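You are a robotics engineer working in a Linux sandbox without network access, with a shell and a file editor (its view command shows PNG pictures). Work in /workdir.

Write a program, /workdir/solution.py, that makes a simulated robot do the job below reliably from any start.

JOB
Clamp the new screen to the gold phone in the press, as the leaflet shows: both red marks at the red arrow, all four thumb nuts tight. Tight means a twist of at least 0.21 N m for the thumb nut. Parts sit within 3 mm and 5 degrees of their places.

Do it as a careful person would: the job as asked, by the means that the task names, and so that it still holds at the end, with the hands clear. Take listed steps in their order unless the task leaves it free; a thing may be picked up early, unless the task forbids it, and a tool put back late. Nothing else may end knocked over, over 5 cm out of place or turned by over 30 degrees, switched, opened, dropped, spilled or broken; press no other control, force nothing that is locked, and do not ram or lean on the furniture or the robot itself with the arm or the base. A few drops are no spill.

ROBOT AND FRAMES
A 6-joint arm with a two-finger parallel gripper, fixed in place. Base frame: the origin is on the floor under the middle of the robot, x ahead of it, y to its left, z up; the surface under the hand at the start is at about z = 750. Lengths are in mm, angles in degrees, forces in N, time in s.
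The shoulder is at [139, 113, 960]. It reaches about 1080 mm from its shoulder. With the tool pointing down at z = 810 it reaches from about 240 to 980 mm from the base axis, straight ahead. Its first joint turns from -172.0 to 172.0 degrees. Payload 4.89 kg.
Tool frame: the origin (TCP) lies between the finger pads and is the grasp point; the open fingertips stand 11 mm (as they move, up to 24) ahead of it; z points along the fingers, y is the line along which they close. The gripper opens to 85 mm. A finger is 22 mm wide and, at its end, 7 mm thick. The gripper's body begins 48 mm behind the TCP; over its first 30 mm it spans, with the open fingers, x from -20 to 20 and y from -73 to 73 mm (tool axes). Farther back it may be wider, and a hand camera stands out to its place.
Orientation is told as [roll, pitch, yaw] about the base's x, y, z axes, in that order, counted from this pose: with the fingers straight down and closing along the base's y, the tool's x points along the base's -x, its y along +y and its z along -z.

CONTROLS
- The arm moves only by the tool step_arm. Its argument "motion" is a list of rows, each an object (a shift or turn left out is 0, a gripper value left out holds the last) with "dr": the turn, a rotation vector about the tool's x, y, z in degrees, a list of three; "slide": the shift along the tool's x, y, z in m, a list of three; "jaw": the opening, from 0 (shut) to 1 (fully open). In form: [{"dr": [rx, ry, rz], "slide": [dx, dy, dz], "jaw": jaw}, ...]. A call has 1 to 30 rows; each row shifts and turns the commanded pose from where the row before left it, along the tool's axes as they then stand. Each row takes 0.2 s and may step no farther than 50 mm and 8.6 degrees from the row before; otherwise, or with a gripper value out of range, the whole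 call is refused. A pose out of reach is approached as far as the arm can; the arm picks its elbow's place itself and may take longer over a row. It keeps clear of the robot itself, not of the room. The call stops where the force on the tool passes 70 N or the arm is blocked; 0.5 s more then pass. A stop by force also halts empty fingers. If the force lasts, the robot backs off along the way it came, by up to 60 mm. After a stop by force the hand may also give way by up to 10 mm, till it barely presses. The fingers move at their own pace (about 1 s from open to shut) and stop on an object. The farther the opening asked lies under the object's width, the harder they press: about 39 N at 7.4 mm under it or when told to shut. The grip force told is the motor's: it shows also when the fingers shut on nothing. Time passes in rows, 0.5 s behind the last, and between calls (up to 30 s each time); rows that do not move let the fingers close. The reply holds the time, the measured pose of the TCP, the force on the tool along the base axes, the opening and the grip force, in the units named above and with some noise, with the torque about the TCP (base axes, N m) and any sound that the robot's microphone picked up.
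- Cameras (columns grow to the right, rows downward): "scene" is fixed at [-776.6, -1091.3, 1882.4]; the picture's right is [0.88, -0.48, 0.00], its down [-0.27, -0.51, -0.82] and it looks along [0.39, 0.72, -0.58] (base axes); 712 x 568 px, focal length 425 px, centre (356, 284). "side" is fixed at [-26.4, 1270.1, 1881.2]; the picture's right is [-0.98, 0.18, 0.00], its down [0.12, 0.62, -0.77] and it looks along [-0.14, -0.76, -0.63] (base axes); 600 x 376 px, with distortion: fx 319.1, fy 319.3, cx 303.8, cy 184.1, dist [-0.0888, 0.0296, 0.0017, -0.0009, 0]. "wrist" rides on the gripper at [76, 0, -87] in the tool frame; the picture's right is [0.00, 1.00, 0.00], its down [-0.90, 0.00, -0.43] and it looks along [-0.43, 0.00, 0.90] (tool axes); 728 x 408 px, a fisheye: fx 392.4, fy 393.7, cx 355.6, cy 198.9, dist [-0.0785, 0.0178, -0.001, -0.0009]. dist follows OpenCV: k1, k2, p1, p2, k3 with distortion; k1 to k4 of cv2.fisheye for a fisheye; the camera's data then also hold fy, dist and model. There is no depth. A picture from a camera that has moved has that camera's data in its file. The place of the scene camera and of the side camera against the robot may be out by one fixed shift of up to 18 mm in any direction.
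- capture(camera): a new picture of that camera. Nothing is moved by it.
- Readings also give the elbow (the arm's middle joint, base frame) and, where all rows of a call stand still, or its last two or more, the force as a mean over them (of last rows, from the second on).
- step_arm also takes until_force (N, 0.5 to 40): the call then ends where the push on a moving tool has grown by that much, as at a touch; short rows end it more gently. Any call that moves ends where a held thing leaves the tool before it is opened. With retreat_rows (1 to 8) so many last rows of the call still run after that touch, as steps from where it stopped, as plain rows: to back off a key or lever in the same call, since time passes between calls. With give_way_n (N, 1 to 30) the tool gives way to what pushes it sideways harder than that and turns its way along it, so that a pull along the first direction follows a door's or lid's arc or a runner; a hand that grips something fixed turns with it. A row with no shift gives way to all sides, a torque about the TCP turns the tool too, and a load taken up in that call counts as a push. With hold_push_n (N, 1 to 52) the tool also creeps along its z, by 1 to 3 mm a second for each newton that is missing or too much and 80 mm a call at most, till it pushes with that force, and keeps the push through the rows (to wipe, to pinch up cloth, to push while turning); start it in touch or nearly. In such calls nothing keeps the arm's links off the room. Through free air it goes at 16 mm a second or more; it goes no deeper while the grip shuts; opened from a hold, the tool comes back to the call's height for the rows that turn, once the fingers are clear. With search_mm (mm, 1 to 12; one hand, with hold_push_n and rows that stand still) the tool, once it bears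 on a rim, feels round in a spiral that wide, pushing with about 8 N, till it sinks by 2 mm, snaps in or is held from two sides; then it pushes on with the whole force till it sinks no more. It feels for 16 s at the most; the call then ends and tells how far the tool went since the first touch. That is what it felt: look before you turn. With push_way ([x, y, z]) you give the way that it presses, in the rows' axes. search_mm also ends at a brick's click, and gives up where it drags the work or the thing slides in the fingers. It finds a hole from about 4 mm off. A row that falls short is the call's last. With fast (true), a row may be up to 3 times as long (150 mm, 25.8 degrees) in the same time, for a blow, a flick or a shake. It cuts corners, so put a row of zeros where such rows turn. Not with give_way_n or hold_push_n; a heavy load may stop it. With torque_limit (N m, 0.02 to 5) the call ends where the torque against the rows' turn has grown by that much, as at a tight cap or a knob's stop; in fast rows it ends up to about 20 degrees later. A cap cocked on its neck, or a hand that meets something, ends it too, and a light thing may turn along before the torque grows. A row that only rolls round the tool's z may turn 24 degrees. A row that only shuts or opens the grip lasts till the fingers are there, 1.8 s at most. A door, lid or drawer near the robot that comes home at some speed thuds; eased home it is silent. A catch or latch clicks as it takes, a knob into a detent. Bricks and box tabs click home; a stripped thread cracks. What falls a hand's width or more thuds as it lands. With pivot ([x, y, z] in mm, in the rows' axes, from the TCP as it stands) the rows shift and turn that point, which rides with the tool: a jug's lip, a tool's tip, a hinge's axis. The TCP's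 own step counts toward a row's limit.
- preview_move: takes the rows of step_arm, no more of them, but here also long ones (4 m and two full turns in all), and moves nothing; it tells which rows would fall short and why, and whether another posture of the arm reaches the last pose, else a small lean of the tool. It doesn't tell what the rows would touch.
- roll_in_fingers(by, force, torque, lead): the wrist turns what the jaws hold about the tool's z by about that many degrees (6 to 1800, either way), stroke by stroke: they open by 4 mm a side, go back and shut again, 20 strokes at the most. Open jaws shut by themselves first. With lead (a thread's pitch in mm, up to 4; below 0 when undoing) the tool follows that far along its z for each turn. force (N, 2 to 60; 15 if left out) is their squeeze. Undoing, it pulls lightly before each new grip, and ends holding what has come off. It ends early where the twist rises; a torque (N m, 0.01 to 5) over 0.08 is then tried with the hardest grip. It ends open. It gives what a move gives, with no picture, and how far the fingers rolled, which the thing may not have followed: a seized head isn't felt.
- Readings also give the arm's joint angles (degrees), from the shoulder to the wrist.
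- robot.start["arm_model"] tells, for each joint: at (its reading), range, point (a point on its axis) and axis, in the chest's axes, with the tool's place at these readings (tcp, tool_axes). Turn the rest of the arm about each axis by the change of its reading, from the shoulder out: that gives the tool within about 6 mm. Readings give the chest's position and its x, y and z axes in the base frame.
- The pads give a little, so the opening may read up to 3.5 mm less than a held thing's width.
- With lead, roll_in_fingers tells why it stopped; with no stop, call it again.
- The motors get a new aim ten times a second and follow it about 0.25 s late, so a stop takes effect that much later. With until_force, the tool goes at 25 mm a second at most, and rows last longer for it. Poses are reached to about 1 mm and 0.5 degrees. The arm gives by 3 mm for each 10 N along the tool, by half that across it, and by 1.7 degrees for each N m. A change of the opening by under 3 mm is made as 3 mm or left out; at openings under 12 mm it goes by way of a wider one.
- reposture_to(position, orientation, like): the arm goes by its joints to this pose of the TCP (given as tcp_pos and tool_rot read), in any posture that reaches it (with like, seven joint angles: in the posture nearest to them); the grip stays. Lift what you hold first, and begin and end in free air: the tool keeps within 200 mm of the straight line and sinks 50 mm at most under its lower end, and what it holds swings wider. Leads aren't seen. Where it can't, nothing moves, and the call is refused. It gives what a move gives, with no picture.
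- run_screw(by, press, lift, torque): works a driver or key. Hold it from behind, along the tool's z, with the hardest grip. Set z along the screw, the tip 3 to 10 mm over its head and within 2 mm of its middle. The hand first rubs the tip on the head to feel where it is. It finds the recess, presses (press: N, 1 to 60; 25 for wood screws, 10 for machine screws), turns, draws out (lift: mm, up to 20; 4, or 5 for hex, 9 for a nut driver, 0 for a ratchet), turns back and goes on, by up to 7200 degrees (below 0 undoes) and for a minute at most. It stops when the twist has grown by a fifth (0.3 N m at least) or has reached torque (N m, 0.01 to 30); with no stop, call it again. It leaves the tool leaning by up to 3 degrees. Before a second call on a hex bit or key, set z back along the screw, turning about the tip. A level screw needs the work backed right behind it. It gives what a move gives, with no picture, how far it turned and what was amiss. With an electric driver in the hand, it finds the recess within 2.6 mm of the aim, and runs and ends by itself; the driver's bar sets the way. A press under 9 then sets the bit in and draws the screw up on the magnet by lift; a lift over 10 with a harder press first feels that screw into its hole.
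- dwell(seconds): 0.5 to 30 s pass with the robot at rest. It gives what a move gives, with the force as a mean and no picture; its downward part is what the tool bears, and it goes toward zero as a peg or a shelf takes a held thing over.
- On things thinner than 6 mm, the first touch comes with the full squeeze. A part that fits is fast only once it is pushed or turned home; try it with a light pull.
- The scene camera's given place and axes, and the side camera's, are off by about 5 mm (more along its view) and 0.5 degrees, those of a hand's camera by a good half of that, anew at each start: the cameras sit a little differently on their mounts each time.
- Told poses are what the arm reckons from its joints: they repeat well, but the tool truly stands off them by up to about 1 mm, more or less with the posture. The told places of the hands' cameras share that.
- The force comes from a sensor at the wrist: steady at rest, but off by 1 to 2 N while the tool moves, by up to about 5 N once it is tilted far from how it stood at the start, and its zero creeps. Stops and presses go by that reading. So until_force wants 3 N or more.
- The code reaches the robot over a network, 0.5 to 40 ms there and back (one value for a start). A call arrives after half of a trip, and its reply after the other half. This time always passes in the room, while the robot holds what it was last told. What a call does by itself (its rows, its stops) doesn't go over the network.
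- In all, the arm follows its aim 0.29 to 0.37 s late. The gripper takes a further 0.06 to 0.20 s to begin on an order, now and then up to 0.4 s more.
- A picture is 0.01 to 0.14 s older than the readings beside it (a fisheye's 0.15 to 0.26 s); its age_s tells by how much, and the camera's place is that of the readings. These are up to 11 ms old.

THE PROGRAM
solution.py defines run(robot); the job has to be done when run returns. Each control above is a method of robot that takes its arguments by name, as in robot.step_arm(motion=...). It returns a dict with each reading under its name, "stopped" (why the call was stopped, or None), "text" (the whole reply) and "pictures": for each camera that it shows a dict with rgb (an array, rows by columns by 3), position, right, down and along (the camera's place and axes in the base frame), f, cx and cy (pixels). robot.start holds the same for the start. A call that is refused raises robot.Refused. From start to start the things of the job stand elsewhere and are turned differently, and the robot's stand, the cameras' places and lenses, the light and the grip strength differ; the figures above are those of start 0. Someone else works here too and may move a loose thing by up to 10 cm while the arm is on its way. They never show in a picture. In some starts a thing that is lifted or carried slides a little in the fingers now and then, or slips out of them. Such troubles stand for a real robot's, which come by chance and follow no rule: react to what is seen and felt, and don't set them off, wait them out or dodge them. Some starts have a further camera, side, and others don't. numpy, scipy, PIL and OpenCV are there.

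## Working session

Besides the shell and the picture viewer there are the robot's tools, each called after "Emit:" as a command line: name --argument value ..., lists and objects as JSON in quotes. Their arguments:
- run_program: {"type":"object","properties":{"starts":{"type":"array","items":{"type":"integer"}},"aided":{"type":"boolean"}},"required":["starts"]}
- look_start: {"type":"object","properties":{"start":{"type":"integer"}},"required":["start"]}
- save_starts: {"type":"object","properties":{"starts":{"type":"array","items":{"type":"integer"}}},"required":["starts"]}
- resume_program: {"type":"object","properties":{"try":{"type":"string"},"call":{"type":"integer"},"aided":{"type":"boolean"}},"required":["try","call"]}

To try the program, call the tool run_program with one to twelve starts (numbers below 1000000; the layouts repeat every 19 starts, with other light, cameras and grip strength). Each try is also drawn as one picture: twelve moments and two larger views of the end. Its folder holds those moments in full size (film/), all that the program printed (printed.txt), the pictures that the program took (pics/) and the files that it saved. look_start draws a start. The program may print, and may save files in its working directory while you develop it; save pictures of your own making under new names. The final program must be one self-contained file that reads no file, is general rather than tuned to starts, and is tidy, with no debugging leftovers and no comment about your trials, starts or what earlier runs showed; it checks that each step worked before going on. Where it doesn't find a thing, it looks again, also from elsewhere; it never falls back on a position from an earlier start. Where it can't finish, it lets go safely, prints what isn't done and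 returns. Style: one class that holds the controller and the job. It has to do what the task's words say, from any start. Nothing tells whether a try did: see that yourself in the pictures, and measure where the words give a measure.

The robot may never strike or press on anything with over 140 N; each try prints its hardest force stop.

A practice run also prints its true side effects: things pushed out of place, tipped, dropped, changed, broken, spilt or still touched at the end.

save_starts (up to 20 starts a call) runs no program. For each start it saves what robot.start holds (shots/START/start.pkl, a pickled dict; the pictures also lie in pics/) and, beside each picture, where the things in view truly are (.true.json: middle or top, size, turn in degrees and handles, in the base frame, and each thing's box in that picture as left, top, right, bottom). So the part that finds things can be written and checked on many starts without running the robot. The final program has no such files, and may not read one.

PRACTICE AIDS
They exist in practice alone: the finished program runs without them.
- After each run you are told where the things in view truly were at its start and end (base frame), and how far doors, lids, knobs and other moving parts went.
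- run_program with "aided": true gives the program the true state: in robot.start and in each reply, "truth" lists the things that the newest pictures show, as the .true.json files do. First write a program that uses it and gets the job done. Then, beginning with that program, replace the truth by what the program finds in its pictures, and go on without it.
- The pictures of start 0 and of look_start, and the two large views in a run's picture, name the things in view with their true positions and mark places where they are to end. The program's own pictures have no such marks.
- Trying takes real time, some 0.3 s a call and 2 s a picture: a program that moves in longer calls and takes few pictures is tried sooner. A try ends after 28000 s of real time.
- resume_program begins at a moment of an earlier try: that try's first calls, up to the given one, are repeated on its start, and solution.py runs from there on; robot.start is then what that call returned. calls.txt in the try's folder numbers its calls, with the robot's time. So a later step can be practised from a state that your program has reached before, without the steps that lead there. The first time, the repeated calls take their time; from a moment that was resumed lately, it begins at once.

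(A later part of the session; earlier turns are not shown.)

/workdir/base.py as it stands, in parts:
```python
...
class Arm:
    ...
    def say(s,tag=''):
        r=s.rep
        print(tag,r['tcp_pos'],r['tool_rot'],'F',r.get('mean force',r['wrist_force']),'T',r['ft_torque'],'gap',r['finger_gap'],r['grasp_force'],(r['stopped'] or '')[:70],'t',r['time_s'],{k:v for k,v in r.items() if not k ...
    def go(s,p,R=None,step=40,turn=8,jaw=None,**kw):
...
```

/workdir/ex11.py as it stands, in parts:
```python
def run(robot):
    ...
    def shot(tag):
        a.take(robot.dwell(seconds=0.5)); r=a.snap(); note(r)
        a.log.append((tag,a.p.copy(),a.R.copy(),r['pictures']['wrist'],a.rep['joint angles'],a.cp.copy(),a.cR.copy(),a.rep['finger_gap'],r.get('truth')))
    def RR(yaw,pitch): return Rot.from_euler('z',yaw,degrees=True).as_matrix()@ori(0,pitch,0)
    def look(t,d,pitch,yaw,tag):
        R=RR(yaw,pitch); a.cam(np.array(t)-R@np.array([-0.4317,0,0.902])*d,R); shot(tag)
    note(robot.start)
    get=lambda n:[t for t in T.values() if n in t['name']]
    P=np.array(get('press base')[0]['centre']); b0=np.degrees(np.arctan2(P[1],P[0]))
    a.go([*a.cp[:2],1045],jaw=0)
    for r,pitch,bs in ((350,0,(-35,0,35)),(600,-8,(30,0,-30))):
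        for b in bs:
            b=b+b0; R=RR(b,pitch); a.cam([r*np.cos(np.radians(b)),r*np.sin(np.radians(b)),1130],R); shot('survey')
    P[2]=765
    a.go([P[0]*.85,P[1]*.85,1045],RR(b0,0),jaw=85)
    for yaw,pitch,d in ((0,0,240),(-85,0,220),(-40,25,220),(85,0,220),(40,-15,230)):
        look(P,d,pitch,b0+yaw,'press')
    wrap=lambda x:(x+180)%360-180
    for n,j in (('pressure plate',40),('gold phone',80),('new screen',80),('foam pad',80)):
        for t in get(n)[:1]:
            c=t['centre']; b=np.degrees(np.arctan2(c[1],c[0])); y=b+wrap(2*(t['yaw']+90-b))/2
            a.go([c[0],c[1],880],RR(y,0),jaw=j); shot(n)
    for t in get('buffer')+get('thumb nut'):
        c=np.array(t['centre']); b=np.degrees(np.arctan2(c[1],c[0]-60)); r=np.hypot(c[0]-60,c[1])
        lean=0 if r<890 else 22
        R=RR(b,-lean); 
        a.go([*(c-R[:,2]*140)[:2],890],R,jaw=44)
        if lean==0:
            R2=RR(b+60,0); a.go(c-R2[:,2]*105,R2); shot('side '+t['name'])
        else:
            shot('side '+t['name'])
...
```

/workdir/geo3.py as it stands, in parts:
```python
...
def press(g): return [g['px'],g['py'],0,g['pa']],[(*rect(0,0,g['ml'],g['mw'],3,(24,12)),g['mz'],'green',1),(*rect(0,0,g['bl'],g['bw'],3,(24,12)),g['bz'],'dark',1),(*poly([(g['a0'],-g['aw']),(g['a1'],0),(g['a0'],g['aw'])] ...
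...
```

View /workdir/v/a.png

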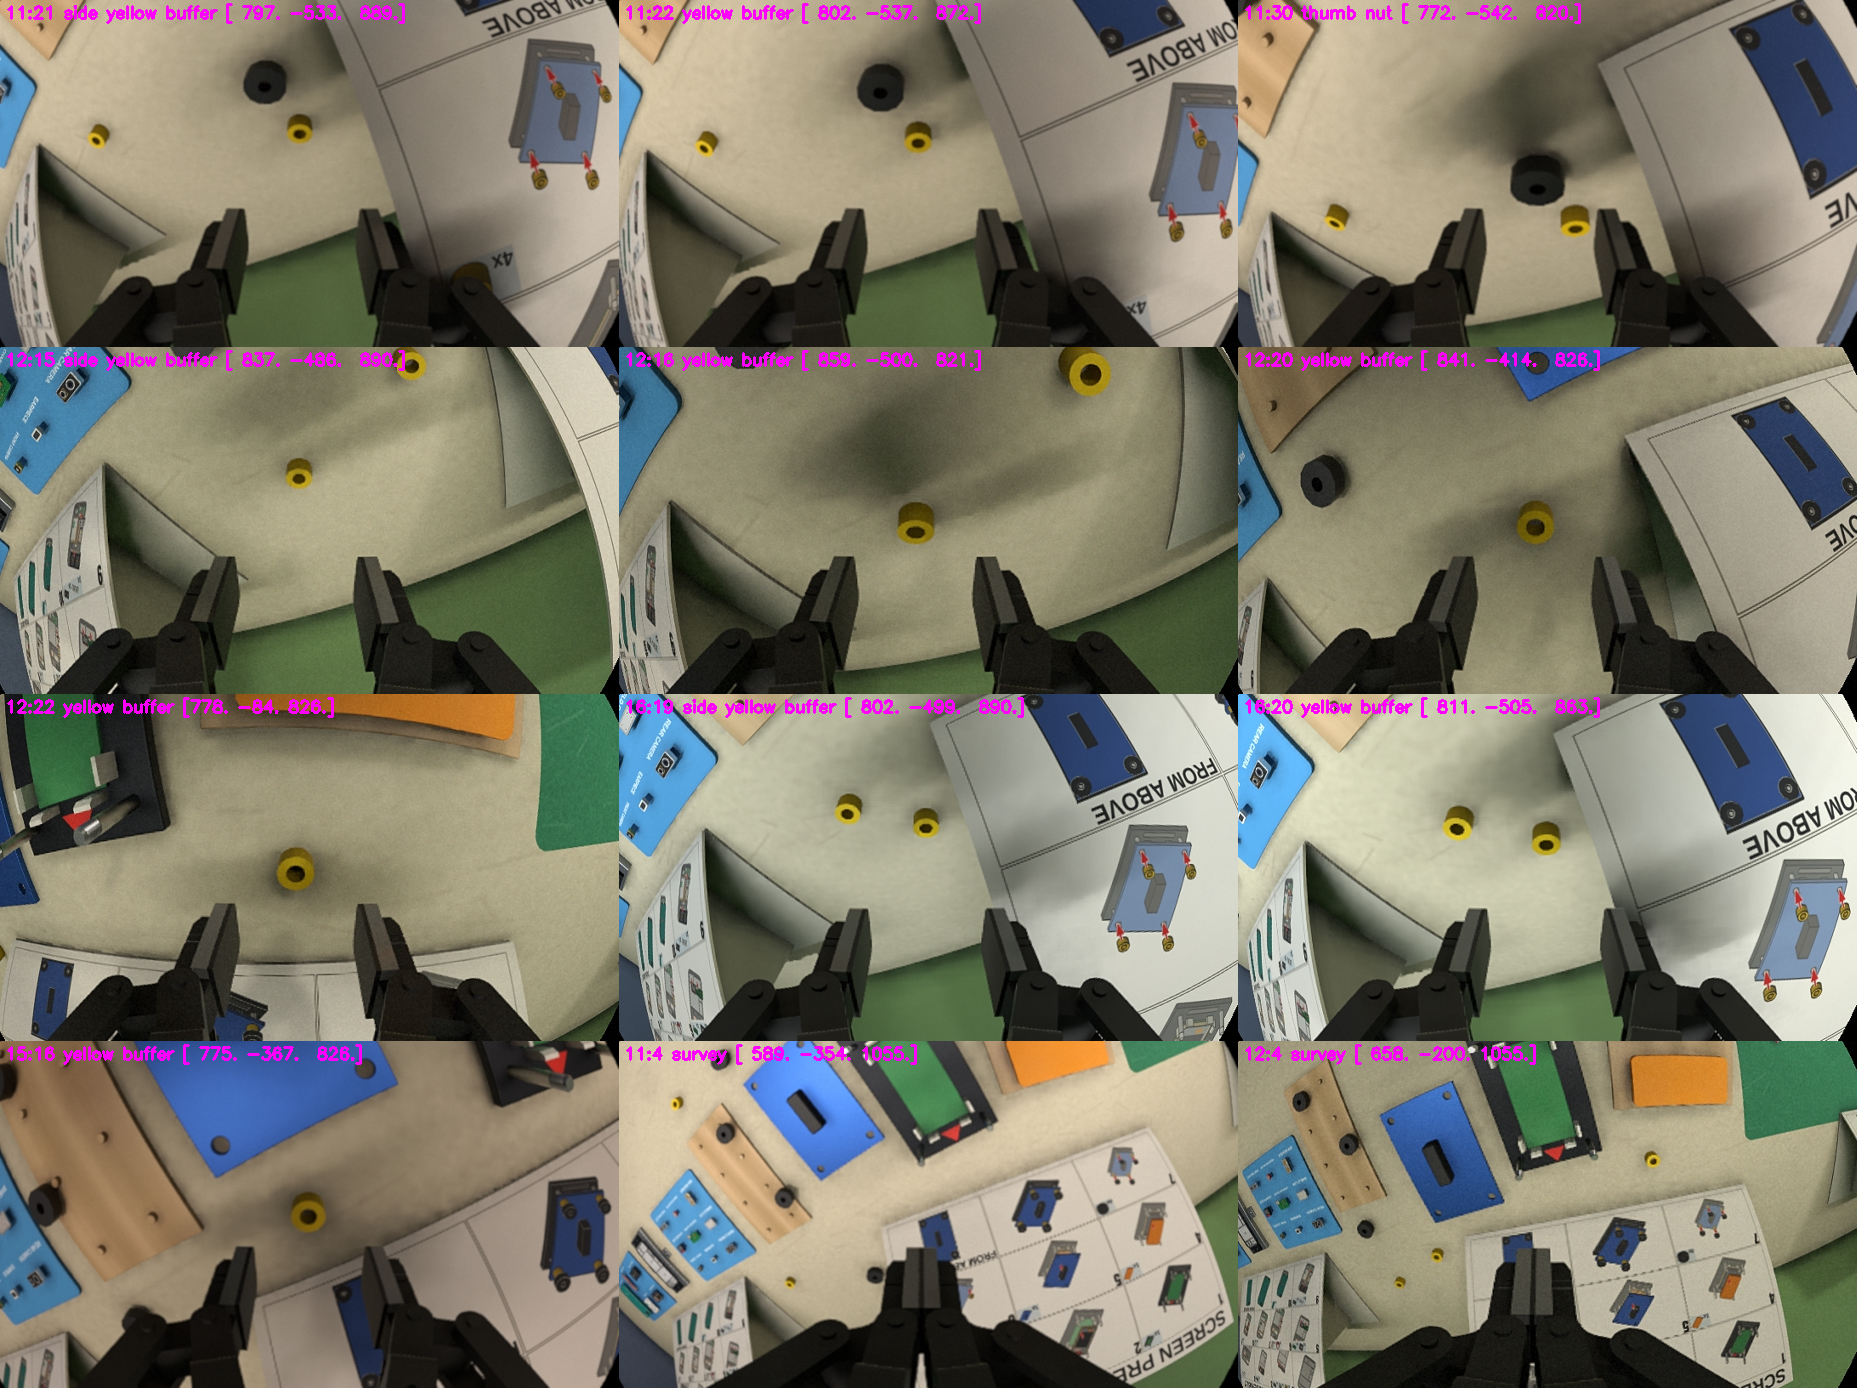

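```bash
mkdir -p /workdir/src; cd /workdir; cat > src/a_vision.py <<'E'
"""Clamp the new screen to the gold phone in the screen press.

Lengths are in mm, angles in degrees. A pose is a 4 x 4 matrix. The frame of a part lies in the
middle of its underside, with z up and x toward its red mark.
"""
from itertools import product
from types import SimpleNamespace

import cv2
import numpy as np
from scipy.optimize import least_squares
from scipy.spatial import cKDTree
from scipy.spatial.transform import Rotation

UP = np.array([0.0, 0.0, 1.0])


# ---------------------------------------------------------------------------------------- geometry

def frame(place=(0, 0, 0), turn=(0, 0, 0)):
    """Pose (or stack of poses) from a place and a rotation vector."""
    place, turn = np.broadcast_arrays(np.asarray(place, float), np.asarray(turn, float))
    pose = np.zeros(place.shape[:-1] + (4, 4))
    pose[..., :3, :3] = Rotation.from_rotvec(np.radians(turn)).as_matrix()
    pose[..., :3, 3] = place
    pose[..., 3, 3] = 1
    return pose


def flat(place, yaw=0.0):
    return frame(place, (0, 0, yaw))


def moved(pose, shift):
    return frame(shift) @ pose


def transform(pose, points):
    return np.asarray(points, float) @ np.swapaxes(pose[..., :3, :3], -1, -2) + pose[..., None, :3, 3]


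def turn_of(pose):
    return np.degrees(Rotation.from_matrix(pose[:3, :3]).as_rotvec())


def between(start, end):
    """The pose end as seen from the pose start."""
    return np.linalg.solve(start, end)


def wrap(angle, period=360.0):
    return (angle + period / 2) % period - period / 2


def bearing(vector):
    return np.degrees(np.arctan2(vector[1], vector[0]))


def heading(angle):
    return np.array([np.cos(np.radians(angle)), np.sin(np.radians(angle)), 0.0])


def tilt(pose):
    return np.degrees(np.arccos(min(1.0, abs(pose[2, 2]))))


def length(vector):
    return float(np.linalg.norm(vector))


# ------------------------------------------------------------------------------------- part models
# An outline has one row for each point on an edge: x, y, the outward normal, the heights of the
# wall's foot and top, and the weights of red, green and blue that are higher inside than outside.

RED, GREEN, BLUE = (1, -0.5, -0.5), (-0.5, 1, -0.5), (-0.8, 0, 0.8)
ORANGE, YELLOW = (0.8, 0, -0.8), (0.5, 0.5, -1)
DARK, LIGHT = (-1 / 3,) * 3, (1 / 3,) * 3


def edge(points, normals, heights, tone):
    return np.array([(*p, *n, *heights, *tone) for p, n in zip(points, normals)], float)


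def polygon(corners, margins, counts, heights, tone):
    corners = np.array(corners, float)
    points, normals = [], []
    for i, (a, b) in enumerate(zip(corners, np.roll(corners, -1, 0))):
        along, margin = (b - a) / length(b - a), margins[i % len(margins)]
        points += list(np.linspace(a + margin * along, b - margin * along, counts[i % len(counts)]))
        normals += [(along[1], -along[0])] * counts[i % len(counts)]
    return edge(points, normals, heights, tone)


def rectangle(x, size, margins, counts, heights, tone):
    corners = np.array([(-1, -1), (1, -1), (1, 1), (-1, 1)]) * size / 2 + (x, 0)
    return polygon(corners, margins, counts, heights, tone)


def circle(middle, diameter, count, heights, tone, hole=False):
    normals = np.array([heading(a)[:2] for a in np.arange(count) * 360 / count])
    return edge(normals * diameter / 2 + middle, -normals if hole else normals, heights, tone)


def model(name, outlines, **figures):
    return SimpleNamespace(name=name, outline=np.vstack(outlines), **figures)


STUDS = np.array([(72, 41), (-72, -41), (72, -41), (-72, 41)], float)  # in crosswise order

PRESS = model('press', [
    rectangle(0, (122, 58), (28, 18), (12, 5), (15.4, 15.4), GREEN),
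    rectangle(0, (180, 110), (4,), (14, 9), (0, 10.6), DARK),
    polygon([(70.3, -13.6), (88.1, 0), (70.3, 13.6)], (5,), (5,), (10.7, 10.7), RED)],
    size=(180, 110, 10.6), spot=(76.5, 10.7, 18), tone=RED, period=360, grain=3)
PHONE = model('phone', [
    rectangle(-6, (70, 44), (3,), (10, 6), (7.5, 7.5), DARK),
    rectangle(0, (115, 50.4), (8,), (14, 6), (7.5, 7.5), BLUE),
    rectangle(53, (7, 24), (2.5, 3), (2, 7), (7.5, 7.5), RED)],
    size=(124, 59, 9), spot=(53, 7.5, 14), tone=RED, period=360, grain=3)
SCREEN = model('screen', [
    rectangle(0, (119.3, 54.3), (8,), (16, 8), (0, 2.6), DARK),
    rectangle(53, (7.5, 24.5), (2.5, 3), (2, 8), (2.6, 2.6), RED),
    circle((-53.5, 0), 7.2, 8, (2.6, 2.6), LIGHT)],
    size=(119.3, 54.3, 2.6), spot=(53, 2.6, 14), tone=RED, period=360, grain=3)
PAD = model('foam pad', [
    rectangle(0, (123.5, 58.6), (8,), (18, 12), (0, 8), ORANGE)],
    size=(123.5, 58.6, 8), spot=(0, 8, 70), tone=ORANGE, period=180, grain=8)
PLATE = model('pressure plate', [
    rectangle(0, (172, 106), (4,), (16, 12), (0, 5.7), BLUE),
    rectangle(0, (52, 18), (5,), (6, 3), (5.7, 28), np.negative(BLUE)),
    *[circle(stud, 10, 6, (0, 5.7), BLUE, hole=True) for stud in STUDS]],
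    size=(172, 106, 5.7), spot=(0, 5.7, 120), tone=BLUE, period=180, grain=12)
BUFFER = model('buffer', [
    circle((0, 0), 18, 32, (0, 12), YELLOW),
    circle((0, 0), 9, 10, (12, 12), LIGHT, hole=True)],
    size=(18, 18, 12), spot=(0, 8, 19), tone=YELLOW, period=0, grain=3)
NUT = model('thumb nut', [
    circle((0, 0), 27.6, 36, (0, 15), DARK),
    circle((0, 0), 8.4, 8, (15, 15), LIGHT, hole=True)],
    size=(27.6, 27.6, 15), spot=(0, 9.5, 30), tone=DARK, period=0, grain=3)


# ------------------------------------------------------------------------------------------ vision

def fingertip(gap):
    """How far the fingertips stand ahead of the TCP at this opening."""
    return np.interp(gap, (0, 18, 28.5, 40.5, 50.4, 59, 70.5, 85.2),
                     (23.8, 24.1, 23.5, 22.5, 20.8, 19.0, 16.0, 10.7))


def project(view, points):
    local = (points - view.pose[:3, 3]) @ view.pose[:3, :3]
    radius = np.hypot(local[..., 0], local[..., 1]) + 1e-9
    angle = np.minimum(np.arctan2(radius, local[..., 2]), 1.5)
    bent = angle * np.polyval(view.lens, angle * angle)
    return local[..., :2] * (bent / radius)[..., None] * view.focal + view.centre


def rays(view, pixels):
    plane = (np.asarray(pixels, float) - view.centre) / view.focal
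    angle = bent = np.linalg.norm(plane, axis=-1, keepdims=True) + 1e-9
    for _ in range(8):
        angle = bent / np.polyval(view.lens, angle * angle)
    return np.concatenate([plane * np.sin(angle) / bent, np.cos(angle)], -1) @ view.pose[:3, :3].T


def sample(image, pixels):
    """Values of an image at a two-dimensional array of pixels; NaN where it shows nothing."""
    return cv2.remap(image, pixels.astype(np.float32), None, cv2.INTER_LINEAR,
                     borderMode=cv2.BORDER_CONSTANT, borderValue=(np.nan,) * 3)


def hide(view, pose, corners):
    """Blank out a convex body in the view."""
    corners = np.asarray(corners, float)
    points = (corners[:, None] + corners[None]).reshape(-1, 3) / 2
    hull = cv2.convexHull(project(view, transform(pose, points)).round().astype(np.int32))
    covered = cv2.fillConvexPoly(np.zeros(view.rgb.shape[:2], np.uint8), hull, 1) > 0
    view.rgb[covered] = view.log[covered] = np.nan


def make_view(picture, tool, gap, mount):
    """A wrist picture with its camera, the fingers blanked out."""
    told = frame(picture['position'])
    axes = np.column_stack([picture['right'], picture['down'], picture['along']])
    told[:3, :3] = Rotation.from_matrix(axes).as_matrix()
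    rgb = cv2.GaussianBlur(np.asarray(picture['rgb'], np.float32), (0, 0), 0.7)
    view = SimpleNamespace(
        told=told, pose=told @ mount, rgb=rgb, log=np.log(rgb + 10),
        focal=np.array([picture['f'], picture['fy']]), centre=np.array([picture['cx'], picture['cy']]),
        lens=np.r_[np.asarray(picture['dist'])[3::-1], 1])
    half, tip = gap / 2, fingertip(gap)
    for side in (-1, 1):
        finger = [(half - 1, tip + 1), (half + 9, tip + 1), (half - 1, tip - 45), (half + 17, tip - 32)]
        linkage = [(half - 1, tip - 38), (half + 24, tip - 38), (70, -50), (70, -80), (0, -80), (0, -48)]
        hide(view, tool, [(x, side * y, z) for x in (-12, 12) for y, z in finger])
        hide(view, tool, [(x, side * y, z) for x in (-20, 20) for y, z in linkage])
    return view


def silhouette(part, poses, view):
    """The outline's points in the part's frame: each wall's top if it faces away, else its foot."""
    outline = part.outline
    eye = np.einsum('...ji,...j->...i', poses[..., :3, :3], view.pose[:3, 3] - poses[..., :3, 3])
    facing = ((eye[..., None, :2] - outline[:, :2]) * outline[:, 2:4]).sum(-1) > 0
    height = np.where(facing, outline[:, 4], outline[:, 5])[..., None]
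    points = np.concatenate([np.broadcast_to(outline[:, :2], facing.shape + (2,)), height], -1)
    return points, np.pad(outline[:, 2:4], ((0, 0), (0, 1)))


def contrast(part, poses, views, probe):
    """For each pose, how well the colours on both sides of the outline fit the part (1 at best)."""
    total = 0
    for view in views:
        points, normals = silhouette(part, poses, view)
        inner, outer = (sample(view.log, project(view, transform(poses, points + step * normals)))
                        for step in (-probe, probe))
        step = np.nan_to_num(((inner - outer) * part.outline[:, 6:]).sum(-1))
        total = total + np.tanh(step / 0.35).mean(-1)
    return total / len(views)


def climb(part, pose, views, grain, free=(0, 1, 5)):
    """Shift and turn a pose by ever finer steps, along its free axes, toward the best contrast."""
    moves = np.zeros((3 ** len(free), 6))
    moves[:, free] = list(product((0, -1, 1), repeat=len(free)))
    moves[:, 3:] *= 100 / max(part.size[0], 25)
    middle = frame((0, 0, part.size[2] / 2))
    while grain > 0.6:
        for _ in range(3):
            poses = pose @ middle @ frame(moves[:, :3] * grain, moves[:, 3:] * grain) @ np.linalg.inv(middle)
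            scores = contrast(part, poses, views, max(grain, 1.5))
            pose = poses[scores.argmax()]
            if scores.argmax() == 0:
                break
        grain /= 2
    return pose, scores.max()


def spots(part, view, level, near=None, radius=650):
    """Places on the bench where a patch of the part's telling colour stands out."""
    _, height, size = part.spot
    pitch = min(size / 9, 6)
    middle = np.r_[(view.pose[:3, 3] if near is None else near)[:2], level + height]
    steps = np.arange(-radius - size, radius + size, pitch)
    grid = middle + np.stack([*np.meshgrid(steps, steps), np.zeros((len(steps),) * 2)], -1)
    tone = sample(view.log @ np.float32(part.tone), project(view, grid))
    seen = np.isfinite(tone).astype(np.float32)
    core, surround = (cv2.GaussianBlur(np.nan_to_num(tone), (0, 0), width / pitch)
                      / (cv2.GaussianBlur(seen, (0, 0), width / pitch) + 1e-6) for width in (size / 3.5, size / 1.5))
    response = (core - surround) * seen * (np.linalg.norm(grid - middle, axis=-1) < radius)
    peaks = (response > 0.15) & (response >= cv2.dilate(response, np.ones((9, 9), np.uint8)))
    return grid[peaks][np.argsort(-response[peaks])[:20]]


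def detect(part, view, level, near=None, radius=650):
    """Level poses of the part that the view suggests, with their scores, the best first."""
    turns = flat((0, 0, 0))[None]
    if part.period:
        turns = frame(turn=np.arange(0, part.period, 3.0)[:, None] * UP)
    found = []
    for spot in spots(part, view, level, near, radius):
        poses = frame(spot) @ turns @ frame((-part.spot[0], 0, -part.spot[1]))
        pose = poses[contrast(part, poses, [view], part.grain).argmax()]
        found.append(climb(part, pose, [view], part.grain, (0, 1, 5) if part.period else (0, 1)))
    return sorted(found, key=lambda item: -item[1])


def find_edges(part, pose, view, reach):
    """Where the outline's edges lie in the view, looking reach pixels to either side."""
    points, normals = silhouette(part, pose, view)
    pixels = project(view, transform(pose, points))
    along = project(view, transform(pose, points + 0.1 * np.cross(UP, normals))) - pixels
    along /= np.linalg.norm(along, axis=1, keepdims=True) + 1e-12
    across = along[:, ::-1] * (1, -1)
    outward = project(view, transform(pose, points + 0.1 * normals)) - pixels
    across *= np.sign((outward * across).sum(1, keepdims=True))
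    steps = np.arange(-reach - 1, reach + 1.1, 0.25)
    line = pixels[:, None] + steps[:, None] * across[:, None]
    colours = np.mean([sample(view.rgb, line + k * along[:, None]) for k in (-1, 0, 1)], 0)
    profile = (colours * part.outline[:, None, 6:]).sum(-1)
    drop = np.nan_to_num(profile[:, :-8] - profile[:, 8:], nan=-1e3)
    top, rows = drop.argmax(1), np.arange(len(drop))
    before, after = drop[rows, top - 1], drop[rows, np.minimum(top + 1, drop.shape[1] - 1)]
    good = (top > 0) & (top < drop.shape[1] - 1) & (drop[rows, top] > 4) & (np.minimum(before, after) > 0)
    weight = np.maximum(drop - 0.7 * drop[rows, top, None], 0) * (abs(np.arange(drop.shape[1]) - top[:, None]) < 7)
    offset = weight @ steps[4:-4] / (weight.sum(1) + 1e-9)
    visible = np.isfinite(profile[:, len(steps) // 2]).sum()
    return points[good], (pixels + offset[:, None] * across)[good], across[good], visible


def refine(part, pose, views, spread, mount=None):
    """Fit a pose to the edges in the views; spread tells how far each of its six axes may be off.

    With mount, the camera's mounting error is fitted as well. The result holds the pose, the share
    of the outline that is in view and the share of this that lies on edges.
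    """
    spread = np.r_[spread, (4, 4, 4, 0.6, 0.6, 0.6) if mount is not None else ()]
    wander = np.full(3 * len(views) if len(views) > 1 else 0, 0.25)
    spread = np.r_[spread, wander]
    middle = frame((0, 0, part.size[2] / 2))

    def state(x):
        x = x * spread
        fitted = None if mount is None else mount @ frame(x[6:9], x[9:12])
        shifts = x[len(x) - len(wander):].reshape(-1, 3) if len(wander) else np.zeros((1, 3))
        cameras = [SimpleNamespace(**{**vars(v), 'pose': moved(v.pose if mount is None else v.told @ fitted, s)})
                   for v, s in zip(views, shifts)]
        return pose @ middle @ frame(x[:3], x[3:6]) @ np.linalg.inv(middle), cameras, fitted

    def misses(x):
        now, cameras, _ = state(x)
        return np.concatenate([((project(camera, transform(now, points)) - pixels) * across).sum(1)
                               for camera, (points, pixels, across, _) in zip(cameras, edges)])

    def residuals(x):
        miss = misses(x) / (0.2 * reach)
        return np.r_[np.sign(miss) * np.sqrt(np.log1p(miss * miss)), x]

    x = np.zeros(len(spread))
    for reach in (5, 3, 2):
        now, cameras, _ = state(x)
        edges = [find_edges(part, now, camera, reach) for camera in cameras]
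        x = least_squares(residuals, x, max_nfev=8).x
    now, _, fitted = state(x)
    visible = sum(item[3] for item in edges)
    return SimpleNamespace(pose=now, mount=fitted, seen=visible / len(part.outline) / len(views),
                           support=(abs(misses(x)) < 0.8).sum() / max(visible, 1))
E
cat > data.py <<'E'
import pickle,glob,sys,numpy as np,cv2,time
sys.path.insert(0,'/workdir/src')
from a_vision import *
np.set_printoptions(suppress=True,linewidth=200,precision=2)
NAMES={'press':'press base','phone':'gold phone','screen':'new screen','foam pad':'foam pad','pressure plate':'pressure plate','buffer':'buffer','thumb nut':'thumb nut'}
def load(s):
    f=sorted(glob.glob(f'/workdir/runs/01[24]_start{s}/log.pkl'))[-1]
    return pickle.load(open(f,'rb')),pickle.load(open(f.replace('log','truth'),'rb'))
def tool(l):
    T=np.eye(4); T[:3,:3]=l[2]; T[:3,3]=l[1]; return T
def mv(l,mount=np.eye(4)): return make_view(l[3],tool(l),l[7],mount)
def true(T,part): return [t for t in T if NAMES[part.name] in t['name']]
def img(v): return np.nan_to_num(v.rgb,nan=255).clip(0,255).astype(np.uint8)[...,::-1].copy()
def draw(im,v,part,pose,sc=1,col=(0,0,255)):
    P,_=silhouette(part,pose,v)
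    for u in project(v,transform(pose,P)): cv2.circle(im,tuple(((u+.5)*sc-.5).round().astype(int)),1,col,-1)
def mont(ims,cols,f='/workdir/v/a.png'):
    ims=list(ims)
    while len(ims)%cols: ims.append(ims[0]*0)
    cv2.imwrite(f,np.vstack([np.hstack(ims[k:k+cols]) for k in range(0,len(ims),cols)]))
E
python - <<'E'
from data import *
log,T=load(14)
ims=[]
for i in (1,6,11,12,16,20):
    v=mv(log[i]); a=log[i][3]['rgb'][...,::-1].copy(); m=np.isnan(v.rgb[...,0]); a[m]=a[m]//2+np.uint8([100,0,100]); ims.append(a)
mont(ims,2)
E
```

```text
(no output)
```

View /workdir/v/a.png

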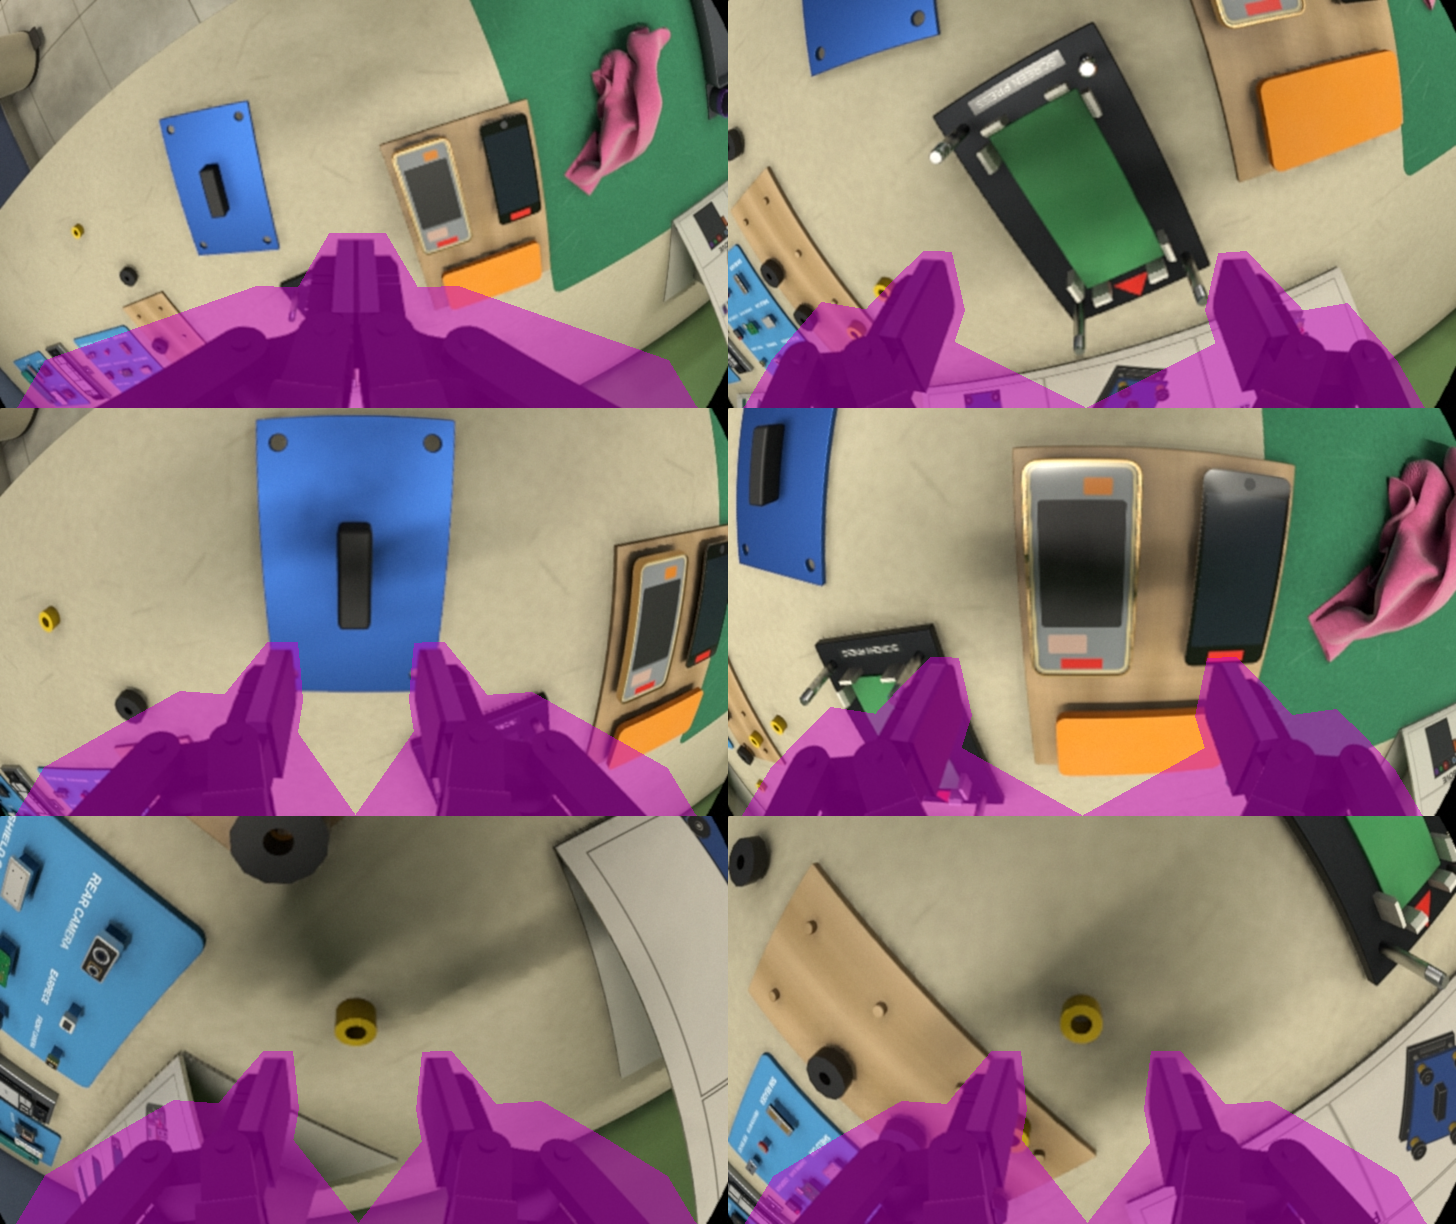

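```bash
cd /workdir; python - <<'E'
s=open('src/a_vision.py').read()
s=s.replace("linkage = [(half - 1, tip - 38), (half + 24, tip - 38), (70, -50), (70, -80), (0, -80), (0, -48)]","linkage = [(half, tip - 46), (half + 24, tip - 46), (66, -66), (66, -85), (0, -85), (0, -55)]")
open('src/a_vision.py','w').write(s)
E
cat > t1.py <<'E'
from data import *
from multiprocessing import Pool
def one(s):
    log,T=load(s); out=[]
    for i,l in enumerate(log):
        if l[0]!='survey': continue
        v=mv(l)
        for part in (PRESS,PHONE,SCREEN,PAD,PLATE,BUFFER,NUT):
            t0=time.time(); F=detect(part,v,{'phone':766,'screen':766,'foam pad':766,'buffer':752,'thumb nut':752}.get(part.name,750)); dt=time.time()-t0
            for pose,sc in F:
                if sc<0.3: continue
                d=[(length(pose[:2,3]-t['centre'][:2]),abs(wrap(bearing(pose[:,0])-t['yaw']-90,part.period)) if part.period else 0) for t in true(T,part)]
                e,a=min(d); out.append((part.name,s,i,sc,e,a,pose,dt))
    return out
if __name__=='__main__':
    cv2.setNumThreads(1)
    R=sum(Pool(2).map(one,range(19)),[]); pickle.dump(R,open('v/det.pkl','wb'))
    for n in NAMES:
        r=[x for x in R if x[0]==n]; good=[x for x in r if x[4]<14 and x[5]<6]; bad=[x for x in r if not(x[4]<14 and x[5]<6)]
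        print(n,'t',np.mean([x[7] for x in r]).round(2),'best per start',np.array([max([x[3] for x in good if x[1]==s],default=0) for s in range(19)]))
        print('   false',len(bad),[(x[1],x[2],round(x[3],2),int(x[4]),int(x[5])) for x in sorted(bad,key=lambda x:-x[3])[:8]])
E
time OMP_NUM_THREADS=1 python t1.py 2>&1 | sed 's/np.float[0-9]*//g'
```

```text
press t 0.23 best per start [0.83 0.85 0.83 0.72 0.79 0.74 0.81 0.65 0.68 0.68 0.63 0.65 0.66 0.78 0.72 0.71 0.84 0.68 0.61]
   false 2 [(4, 3, (0.63), 15, 0), (4, 2, (0.56), 16, 0)]
phone t 0.27 best per start [0.68 0.69 0.69 0.67 0.67 0.66 0.67 0.64 0.68 0.7  0.68 0.66 0.65 0.7  0.67 0.63 0.67 0.69 0.67]
   false 80 [(13, 1, (0.41), 5, 178), (1, 2, (0.4), 5, 178), (9, 1, (0.4), 4, 178), (8, 2, (0.4), 1, 178), (4, 1, (0.4), 4, 177), (16, 2, (0.4), 7, 177), (0, 1, (0.39), 3, 177), (1, 0, (0.39), 4, 178)]
screen t 0.25 best per start [0.82 0.9  0.74 0.88 0.89 0.74 0.83 0.79 0.83 0.92 0.9  0.89 0.9  0.91 0.9  0.8  0.9  0.9  0.86]
   false 343 [(1, 1, (0.5), 42, 0), (6, 1, (0.49), 41, 1), (16, 1, (0.49), 49, 0), (7, 1, (0.49), 40, 0), (3, 1, (0.49), 46, 2), (4, 1, (0.48), 42, 0), (8, 1, (0.47), 37, 0), (0, 2, (0.47), 90, 179)]
foam pad t 0.05 best per start [0.91 0.92 0.9  0.88 0.9  0.86 0.77 0.68 0.89 0.84 0.82 0.78 0.86 0.85 0.77 0.83 0.84 0.86 0.85]
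   false 69 [(8, 3, (0.67), 19, 0), (3, 3, (0.67), 22, 0), (15, 3, (0.63), 29, 0), (1, 3, (0.63), 22, 0), (4, 3, (0.61), 22, 0), (13, 2, (0.59), 28, 0), (9, 2, (0.59), 18, 0), (7, 3, (0.56), 23, 0)]
pressure plate t 0.05 best per start [0.87 0.87 0.83 0.84 0.88 0.73 0.78 0.71 0.84 0.86 0.87 0.76 0.87 0.86 0.83 0.69 0.73 0.72 0.64]
   false 4 [(4, 2, (0.54), 17, 0), (4, 3, (0.43), 17, 0), (2, 8, (0.31), 434, 39), (0, 8, (0.31), 316, 88)]
buffer t 0.1 best per start [0.95 0.95 0.94 0.96 0.96 0.93 0.93 0.88 0.94 0.94 0.93 0.9  0.97 0.94 0.93 0.9  0.94 0.96 0.93]
   false 1112 [(4, 2, (0.82), 15, 0), (2, 8, (0.7), 303, 0), (8, 9, (0.67), 247, 0), (2, 9, (0.66), 270, 0), (13, 3, (0.65), 922, 0), (7, 9, (0.65), 235, 0), (0, 8, (0.64), 344, 0), (3, 3, (0.63), 828, 0)]
thumb nut t 0.07 best per start [0.92 0.95 0.92 0.94 0.95 0.89 0.9  0.91 0.9  0.91 0.88 0.87 0.96 0.93 0.89 0.84 0.93 0.93 0.92]
   false 1475 [(4, 9, (0.93), 19, 0), (12, 4, (0.93), 14, 0), (4, 9, (0.91), 17, 0), (4, 4, (0.9), 19, 0), (4, 4, (0.88), 18, 0), (12, 1, (0.83), 15, 0), (15, 1, (0.65), 14, 0), (5, 8, (0.61), 357, 0)]
real	1m17.491s
user	2m15.042s
sys	0m12.596s
```

```bash
cd /workdir; cat > t2.py <<'E'
from data import *
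from multiprocessing import Pool
import a_vision
def one(s):
    log,T=load(s); t=true(T,PRESS)[0]
    V=[mv(l) for l in log if l[0]=='press']; L=[l for l in log if l[0]=='press']
    t0=time.time()
    # each view on its own, then the mount from the five poses
    P=[]
    for v in V:
        pose,sc=detect(PRESS,v,750)[0]; f=refine(PRESS,pose,[v],(8,8,8,1.5,1.5,3)); P.append(f.pose)
    def res(x):
        M=frame(x[:3],x[3:6]); W=flat(x[6:9],x[9]); out=[]
        for v,p in zip(V,P):
            d=between(W,v.told@M@between(v.pose,p)); out+=[d[:3,3]/.3,turn_of(d)/[.2,.2,.1]]
        return np.r_[np.concatenate(out),x[:3]/4,x[3:6]/.6]
    r=least_squares(res,np.r_[np.zeros(6),P[0][:3,3],bearing(P[0][:,0])],loss='soft_l1'); x=r.x
    M=frame(x[:3],x[3:6]); W=flat(x[6:9],x[9])
    f=refine(PRESS,W,V,(3,3,3,.05,.05,1),mount=M)
    dt=time.time()-t0
    M=f.mount
    # per-view scatter with three sources for the camera pose
    sc=[]
    for src in range(3):
        Ts=[tool(l) for l in L]
        if src==2:
            for Tt,l in zip(Ts,L): Tt[:3,3]=l[5]
        off=np.mean([between(tool(l),v.told)[:3,3] for l,v in zip(L,V)],0)
        E=[]
        for v,Tt in zip(V,Ts):
            told=v.told.copy()
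            if src: told[:3,3]=Tt[:3,3]+Tt[:3,:3]@off
            v.pose=told@M; g=refine(PRESS,f.pose,[v],(3,3,3,.05,.05,1)); E.append(g.pose[:3,3]-f.pose[:3,3])
        sc.append(np.std(E,0))
    print(s,'mount',M[:3,3],turn_of(M),'d2',M[:3,3]-x[:3],'err',f.pose[:3,3]-[*t['centre'][:2],750],round(wrap(bearing(f.pose[:,0])-t['yaw']-90),1),'sup %.2f %.2f'%(f.support,f.seen),'%.1fs'%dt,flush=True)
    return M,sc,f.pose
if __name__=='__main__':
    cv2.setNumThreads(1)
    R=Pool(2).map(one,range(19)); pickle.dump([r[0] for r in R],open('v/mount.pkl','wb')); print(np.mean([r[1] for r in R],0))
E
OMP_NUM_THREADS=1 python t2.py 2>&1 | sort -n
```

```text
 [0.34 0.2  0.24]
 [0.39 0.31 0.38]]
0 mount [ 0.45  1.78 -0.82] [ 0.06  0.29 -0.06] d2 [-0.13 -0.14 -0.02] err [ 0.37 -0.73 -0.03] 0.1 sup 0.87 1.00 1.3s
[[0.23 0.16 0.23]
1 mount [ 1.03 -1.11 -1.51] [ 0.16  0.18 -0.35] d2 [ 0.01 -0.41  0.38] err [0.41 0.28 0.25] -0.3 sup 0.85 0.99 1.5s
2 mount [ 0.15  0.9  -0.11] [ 0.04  0.09 -1.06] d2 [-0.01  0.33  0.52] err [ 0.08 -0.51 -0.36] 1.1 sup 0.88 1.00 1.4s
3 mount [-1.1  -2.2   0.73] [ 0.05  0.07 -0.14] d2 [-0.1  -0.33 -0.03] err [-0.29 -0.49  0.44] 0.0 sup 0.88 0.99 1.3s
4 mount [-0.13 -1.47  5.71] [ 0.08  0.55 -0.09] d2 [ 0.23 -1.32  0.59] err [-1.34 -1.41  0.07] 0.6 sup 0.88 0.98 1.4s
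5 mount [-0.11  2.09 -4.71] [-0.31  0.01  0.01] d2 [-0.22 -0.55 -0.23] err [0.59 0.57 0.21] -0.1 sup 0.85 1.00 1.5s
6 mount [-1.73  1.78 -1.54] [ 0.18  0.18 -0.73] d2 [-0.28 -0.02  0.16] err [-0.52  0.11 -0.54] 0.8 sup 0.87 1.00 1.3s
7 mount [ 0.07 -2.29 -5.06] [ 0.02  0.33 -0.05] d2 [ 0.   -0.45 -0.24] err [0.1  0.79 0.29] 0.4 sup 0.85 1.00 1.4s
8 mount [-0.39  1.01  1.56] [-0.14  0.24 -0.18] d2 [-0.08 -0.24 -0.01] err [-0.4  -0.76 -0.04] -0.2 sup 0.87 1.00 1.3s
9 mount [ 4.94 -2.93 -0.27] [-0.15  0.16 -0.5 ] d2 [ 0.03 -0.79 -0.19] err [-0.79  0.07  0.04] 0.5 sup 0.86 0.99 1.5s
10 mount [-0.29 -2.78 -4.92] [0.03 0.19 0.31] d2 [ 0.43 -1.04  0.23] err [ 0.35 -0.11  0.67] -0.5 sup 0.81 0.98 1.4s
11 mount [ 0.04 -0.34 -1.54] [ 0.07  0.08 -0.16] d2 [ 0.11 -0.46 -0.04] err [-0.19 -2.22  0.57] -0.2 sup 0.86 0.99 1.5s
12 mount [2.09 0.74 7.3 ] [ 0.14  0.13 -0.37] d2 [-0.23 -0.48  0.91] err [-0.14 -0.35  0.86] 0.3 sup 0.86 0.99 1.3s
13 mount [-2.43 -1.13  0.8 ] [-0.1  -0.06  0.04] d2 [-0.13 -0.14 -0.01] err [-0.25  0.18 -0.01] 0.3 sup 0.86 1.00 1.3s
14 mount [-0.25  1.82  2.1 ] [ 0.27  0.14 -0.07] d2 [ 0.02 -0.34 -0.08] err [-1.32 -0.51  1.6 ] 0.3 sup 0.87 1.00 1.3s
15 mount [-2.84 -1.55 -5.41] [-0.59  0.08 -0.06] d2 [ 0.28 -1.71 -0.22] err [-1.59  1.08 -0.26] 0.1 sup 0.77 1.00 1.3s
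16 mount [-2.01 -1.81  2.28] [ 0.26  0.   -0.2 ] d2 [ 0.07 -0.41  0.11] err [ 0.94  0.77 -0.31] -0.1 sup 0.86 0.99 1.2s
17 mount [-0.05  0.17  1.83] [-0.01 -0.22 -0.05] d2 [ 0.17 -0.15  0.08] err [-0.05 -0.19  0.33] 0.0 sup 0.87 1.00 1.4s
18 mount [-2.09  3.89  0.57] [-0.06  0.39 -0.14] d2 [-0.23 -0.46 -0.08] err [ 0.41 -0.01  0.19] -0.1 sup 0.87 1.00 1.5s
```

```bash
cd /workdir; cat > t2.py <<'E'
from data import *
from multiprocessing import Pool
def one(s):
    log,T=load(s); t=true(T,PRESS)[0]
    V=[];P=[]
    for l in log:
        if l[0] not in('press','survey'): continue
        v=mv(l); F=detect(PRESS,v,750,near=np.array(t['centre']),radius=130)
        if F and F[0][1]>0.55:
            f=refine(PRESS,F[0][0],[v],(8,8,8,.7,.7,3))
            if f.support>.6: V.append(v); P.append(f.pose)
    def res(x):
        M=frame(x[:3],x[3:6]); W=flat(x[6:9],x[9]); out=[]
        for v,p in zip(V,P):
            d=between(W,v.told@M@between(v.pose,p)); out+=[d[:3,3]/.5,turn_of(d)/[.5,.5,.2]]
        return np.r_[np.concatenate(out),x[:3]/4,x[3:6]/.6]
    r=least_squares(res,np.r_[np.zeros(6),P[0][:3,3],bearing(P[0][:,0])],loss='soft_l1'); x=r.x
    M=frame(x[:3],x[3:6]); W=flat(x[6:9],x[9])
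    f=refine(PRESS,W,V,(3,3,3,.05,.05,1),mount=M); M=f.mount
    print(s,len(V),'mount',M[:3,3],turn_of(M),'d2',M[:3,3]-x[:3],'err',f.pose[:3,3]-[*t['centre'][:2],750],round(wrap(bearing(f.pose[:,0])-t['yaw']-90),1),'sup %.2f %.2f'%(f.support,f.seen),flush=True)
    off=np.mean([np.r_[between(tool(l),mv(l).told)[:3,3],turn_of(between(tool(l),mv(l).told))] for l in log],0)
    return M,off,f.pose
if __name__=='__main__':
    cv2.setNumThreads(1)
    R=Pool(2).map(one,range(19)); pickle.dump([r[0] for r in R],open('v/mount.pkl','wb')); pickle.dump([r[2] for r in R],open('v/press.pkl','wb')); print(99,np.mean([r[1] for r in R],0),np.std([r[1] for r in R],0))
    print(99,np.mean([np.r_[r[0][:3,3],turn_of(r[0])] for r in R],0))
E
OMP_NUM_THREADS=1 python t2.py 2>&1 | sort -n
```

```text
0 10 mount [ 0.91  1.46 -0.57] [-0.07  0.19  0.21] d2 [-0.32 -0.26  0.57] err [ 0.52 -0.78  0.  ] -0.2 sup 0.84 0.99
1 10 mount [ 1.28 -1.49 -1.45] [ 0.04  0.12 -0.18] d2 [ 0.04 -0.58  0.91] err [0.38 0.29 0.07] -0.5 sup 0.85 0.99
2 9 mount [1.02 0.29 0.36] [-0.11 -0.13 -0.4 ] d2 [-0.67 -0.48  0.97] err [ 0.03 -0.55 -0.73] 0.4 sup 0.87 0.98
3 9 mount [-0.52 -2.74  1.5 ] [-0.04 -0.05  0.14] d2 [ 0.59 -0.13  1.06] err [-0.25 -0.44 -0.28] -0.3 sup 0.84 0.97
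4 10 mount [ 0.4  -2.13  5.78] [-0.13  0.43  0.21] d2 [ 0.09 -0.47  1.36] err [-1.31 -1.43  0.1 ] 0.3 sup 0.85 0.99
5 9 mount [ 0.46  2.27 -4.54] [-0.29 -0.13  0.14] d2 [ 0.24 -0.13 -0.21] err [0.8  0.5  0.24] -0.3 sup 0.86 0.98
6 10 mount [-0.93  1.48 -1.37] [ 0.06 -0.02 -0.28] d2 [-0.1  -0.02  0.69] err [-0.41  0.02 -0.43] 0.3 sup 0.83 1.00
7 8 mount [ 0.66 -2.55 -5.11] [-0.07  0.19  0.12] d2 [ 0.8 -0.5  0. ] err [0.13 0.76 0.34] 0.2 sup 0.84 0.98
8 8 mount [0.12 0.42 1.67] [-0.31  0.11  0.17] d2 [-0.13 -0.26  0.34] err [-0.34 -0.82  0.05] -0.6 sup 0.85 0.96
9 7 mount [ 5.31 -3.53  0.15] [-0.28  0.08 -0.28] d2 [ 0.84  0.01 -0.06] err [-0.83  0.03 -0.34] 0.2 sup 0.87 0.97
10 7 mount [-0.39 -2.79 -5.03] [0.01 0.21 0.44] d2 [-0.93 -1.51  0.72] err [ 0.41 -0.16  0.81] -0.6 sup 0.76 0.99
11 7 mount [ 0.29 -0.91 -1.22] [-0.05  0.03 -0.08] d2 [1.15 0.2  0.08] err [-0.21 -2.19  0.28] -0.3 sup 0.86 0.97
12 4 mount [ 2.62 -1.68 14.87] [ 0.06 -0.02 -0.09] d2 [-1.48 -3.45 -2.31] err [ 1.34 -0.78 -7.28] -0.1 sup 0.84 0.96
13 8 mount [-2.15 -1.79  1.1 ] [-0.25 -0.12  0.24] d2 [-0.06  0.09  0.37] err [-0.26  0.18 -0.26] 0.0 sup 0.84 0.99
14 7 mount [0.11 1.19 2.4 ] [0.13 0.05 0.15] d2 [1.02 0.36 0.32] err [-1.38 -0.51  1.32] 0.1 sup 0.86 0.98
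15 6 mount [-2.75 -2.12 -5.19] [-0.71  0.06  0.02] d2 [ 0.08 -0.96 -0.55] err [-1.61  1.1  -0.49] 0.1 sup 0.81 0.98
16 8 mount [-1.67 -2.25  2.41] [ 0.13 -0.07 -0.01] d2 [ 0.09 -0.09  0.28] err [ 0.96  0.67 -0.34] -0.3 sup 0.88 0.97
17 7 mount [ 0.4  -0.06  1.79] [-0.08 -0.32  0.09] d2 [ 0.12 -0.64  0.34] err [-0.02 -0.21  0.37] -0.2 sup 0.83 1.00
18 7 mount [-1.9   3.86  0.51] [-0.09  0.32  0.2 ] d2 [-0.86 -0.64  0.53] err [ 0.47 -0.05  0.34] -0.4 sup 0.81 1.00
99 [ 0.17 -0.69  0.42 -0.11  0.05  0.04]
99 [ 76.36   0.01 -85.79 -19.98 -19.98  88.38] [0.25 0.27 0.13 0.04 0.04 0.05]
```

```bash
cd /workdir; sed -i 's/(8,8,8,.7,.7,3)/(8,8,8,1.5,1.5,3)/; s/F\[0\]\[1\]>0.55/F[0][1]>0.4/' t2.py; OMP_NUM_THREADS=1 python t2.py 2>&1 | sort -n | grep -E '^(12|4|99) '; cat > t3.py <<'E'
from data import *
from multiprocessing import Pool
MO=pickle.load(open('v/mount.pkl','rb')); PR=pickle.load(open('v/press.pkl','rb'))
def one(s):
    log,T=load(s); out=[]
    for i,l in enumerate(log):
        for part,tag,z in ((PHONE,'gold phone',16),(SCREEN,'new screen',16),(PAD,'foam pad',16),(PLATE,'pressure plate',0)):
            if l[0]!=tag: continue
            v=mv(l,MO[s]); t=true(T,part)[0]; lev=PR[s][2,3]+z
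            pose,sc=detect(part,v,lev,near=np.array(t['centre']),radius=160)[0]
            f=refine(part,pose,[v],(5,5,5,3,3,3)); g=refine(part,pose,[v],(5,5,.5,.3,.3,3))
            e=[]
            for h in (f,g):
                Tt=flat([*t['centre'][:2],lev],t['yaw']+90)
                if part.period==180 and Tt[:3,0]@tool(l)[:3,0]>0: Tt=Tt@flat((0,0,0),180)
                p=h.pose
                if p[:3,0]@Tt[:3,0]<0: p=p@flat((0,0,0),180)
                d=between(Tt,p); e+=[*d[:3,3],*turn_of(d),h.support]
            out.append((part.name,s,sc,e))
    return out
if __name__=='__main__':
    cv2.setNumThreads(1)
    R=sum(Pool(2).map(one,range(19)),[])
    for n in NAMES:
        r=[x for x in R if x[0]==n]
        if not r: continue
        E=np.array([x[3] for x in r]); print(n,'score min',min(x[2] for x in r).round(2)); print('  mean',E.mean(0)); print('  std ',E.std(0)); print('  max ',abs(E).max(0),'min sup',E[:,6].min())
E
OMP_NUM_THREADS=1 python t3.py
```

```text
4 11 mount [ 0.51 -2.24  5.84] [-0.16  0.41  0.21] d2 [ 0.51 -0.99  1.31] err [-1.27 -1.44  0.11] 0.3 sup 0.83 0.98
12 10 mount [ 2.78 -0.11  8.18] [-0.02 -0.03 -0.1 ] d2 [-0.69 -0.74  0.27] err [-0.17 -0.22 -0.01] -0.1 sup 0.82 0.92
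99 [ 0.22 -0.74  0.23 -0.14  0.04  0.04]
99 [ 76.36   0.01 -85.79 -19.98 -19.98  88.38] [0.25 0.27 0.13 0.04 0.04 0.05]
phone score min 0.71
  mean [-0.41 -0.06 -0.4   0.08  0.    0.    0.95 -0.44 -0.07 -0.31  0.01  0.05  0.    0.95]
  std  [0.69 0.68 0.28 0.28 0.2  0.27 0.02 0.71 0.68 0.19 0.04 0.11 0.27 0.02]
  max  [1.87 1.39 0.82 0.59 0.53 0.45 0.96 1.95 1.41 0.64 0.07 0.23 0.46 0.96] min sup 0.8666666666666667
screen score min 0.64
  mean [ 0.09 -0.09 -0.23  0.05  0.4  -0.03  0.86 -0.24 -0.09 -0.11 -0.01  0.03 -0.03  0.83]
  std  [1.2  0.91 0.44 0.53 1.35 0.26 0.04 0.68 0.91 0.22 0.05 0.11 0.26 0.06]
  max  [2.4  2.04 1.31 1.57 2.57 0.47 0.96 1.57 2.04 0.48 0.14 0.23 0.46 0.96] min sup 0.7894736842105263
foam pad score min 0.67
  mean [-0.77 -0.11  0.33  0.09  0.4  -0.02  0.98 -0.76 -0.12  0.18  0.03  0.21 -0.02  0.98]
  std  [4.71 0.76 0.27 0.53 0.19 0.28 0.07 4.71 0.75 0.23 0.09 0.13 0.28 0.07]
  max  [20.52  1.59  0.75  1.23  0.69  0.52  1.   20.5   1.52  0.55  0.16  0.42  0.52  1.  ] min sup 0.7
pressure plate score min 0.73
  mean [-0.08  0.02 -0.72 -0.03  0.03 -0.16  0.85 -0.08  0.02 -0.65 -0.02  0.05 -0.15  0.85]
  std  [0.67 0.7  0.25 0.14 0.08 0.27 0.02 0.67 0.7  0.22 0.08 0.07 0.27 0.02]
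  max  [1.49 1.78 1.13 0.42 0.14 0.54 0.89 1.5  1.79 1.03 0.23 0.17 0.53 0.89] min sup 0.7894736842105263
```

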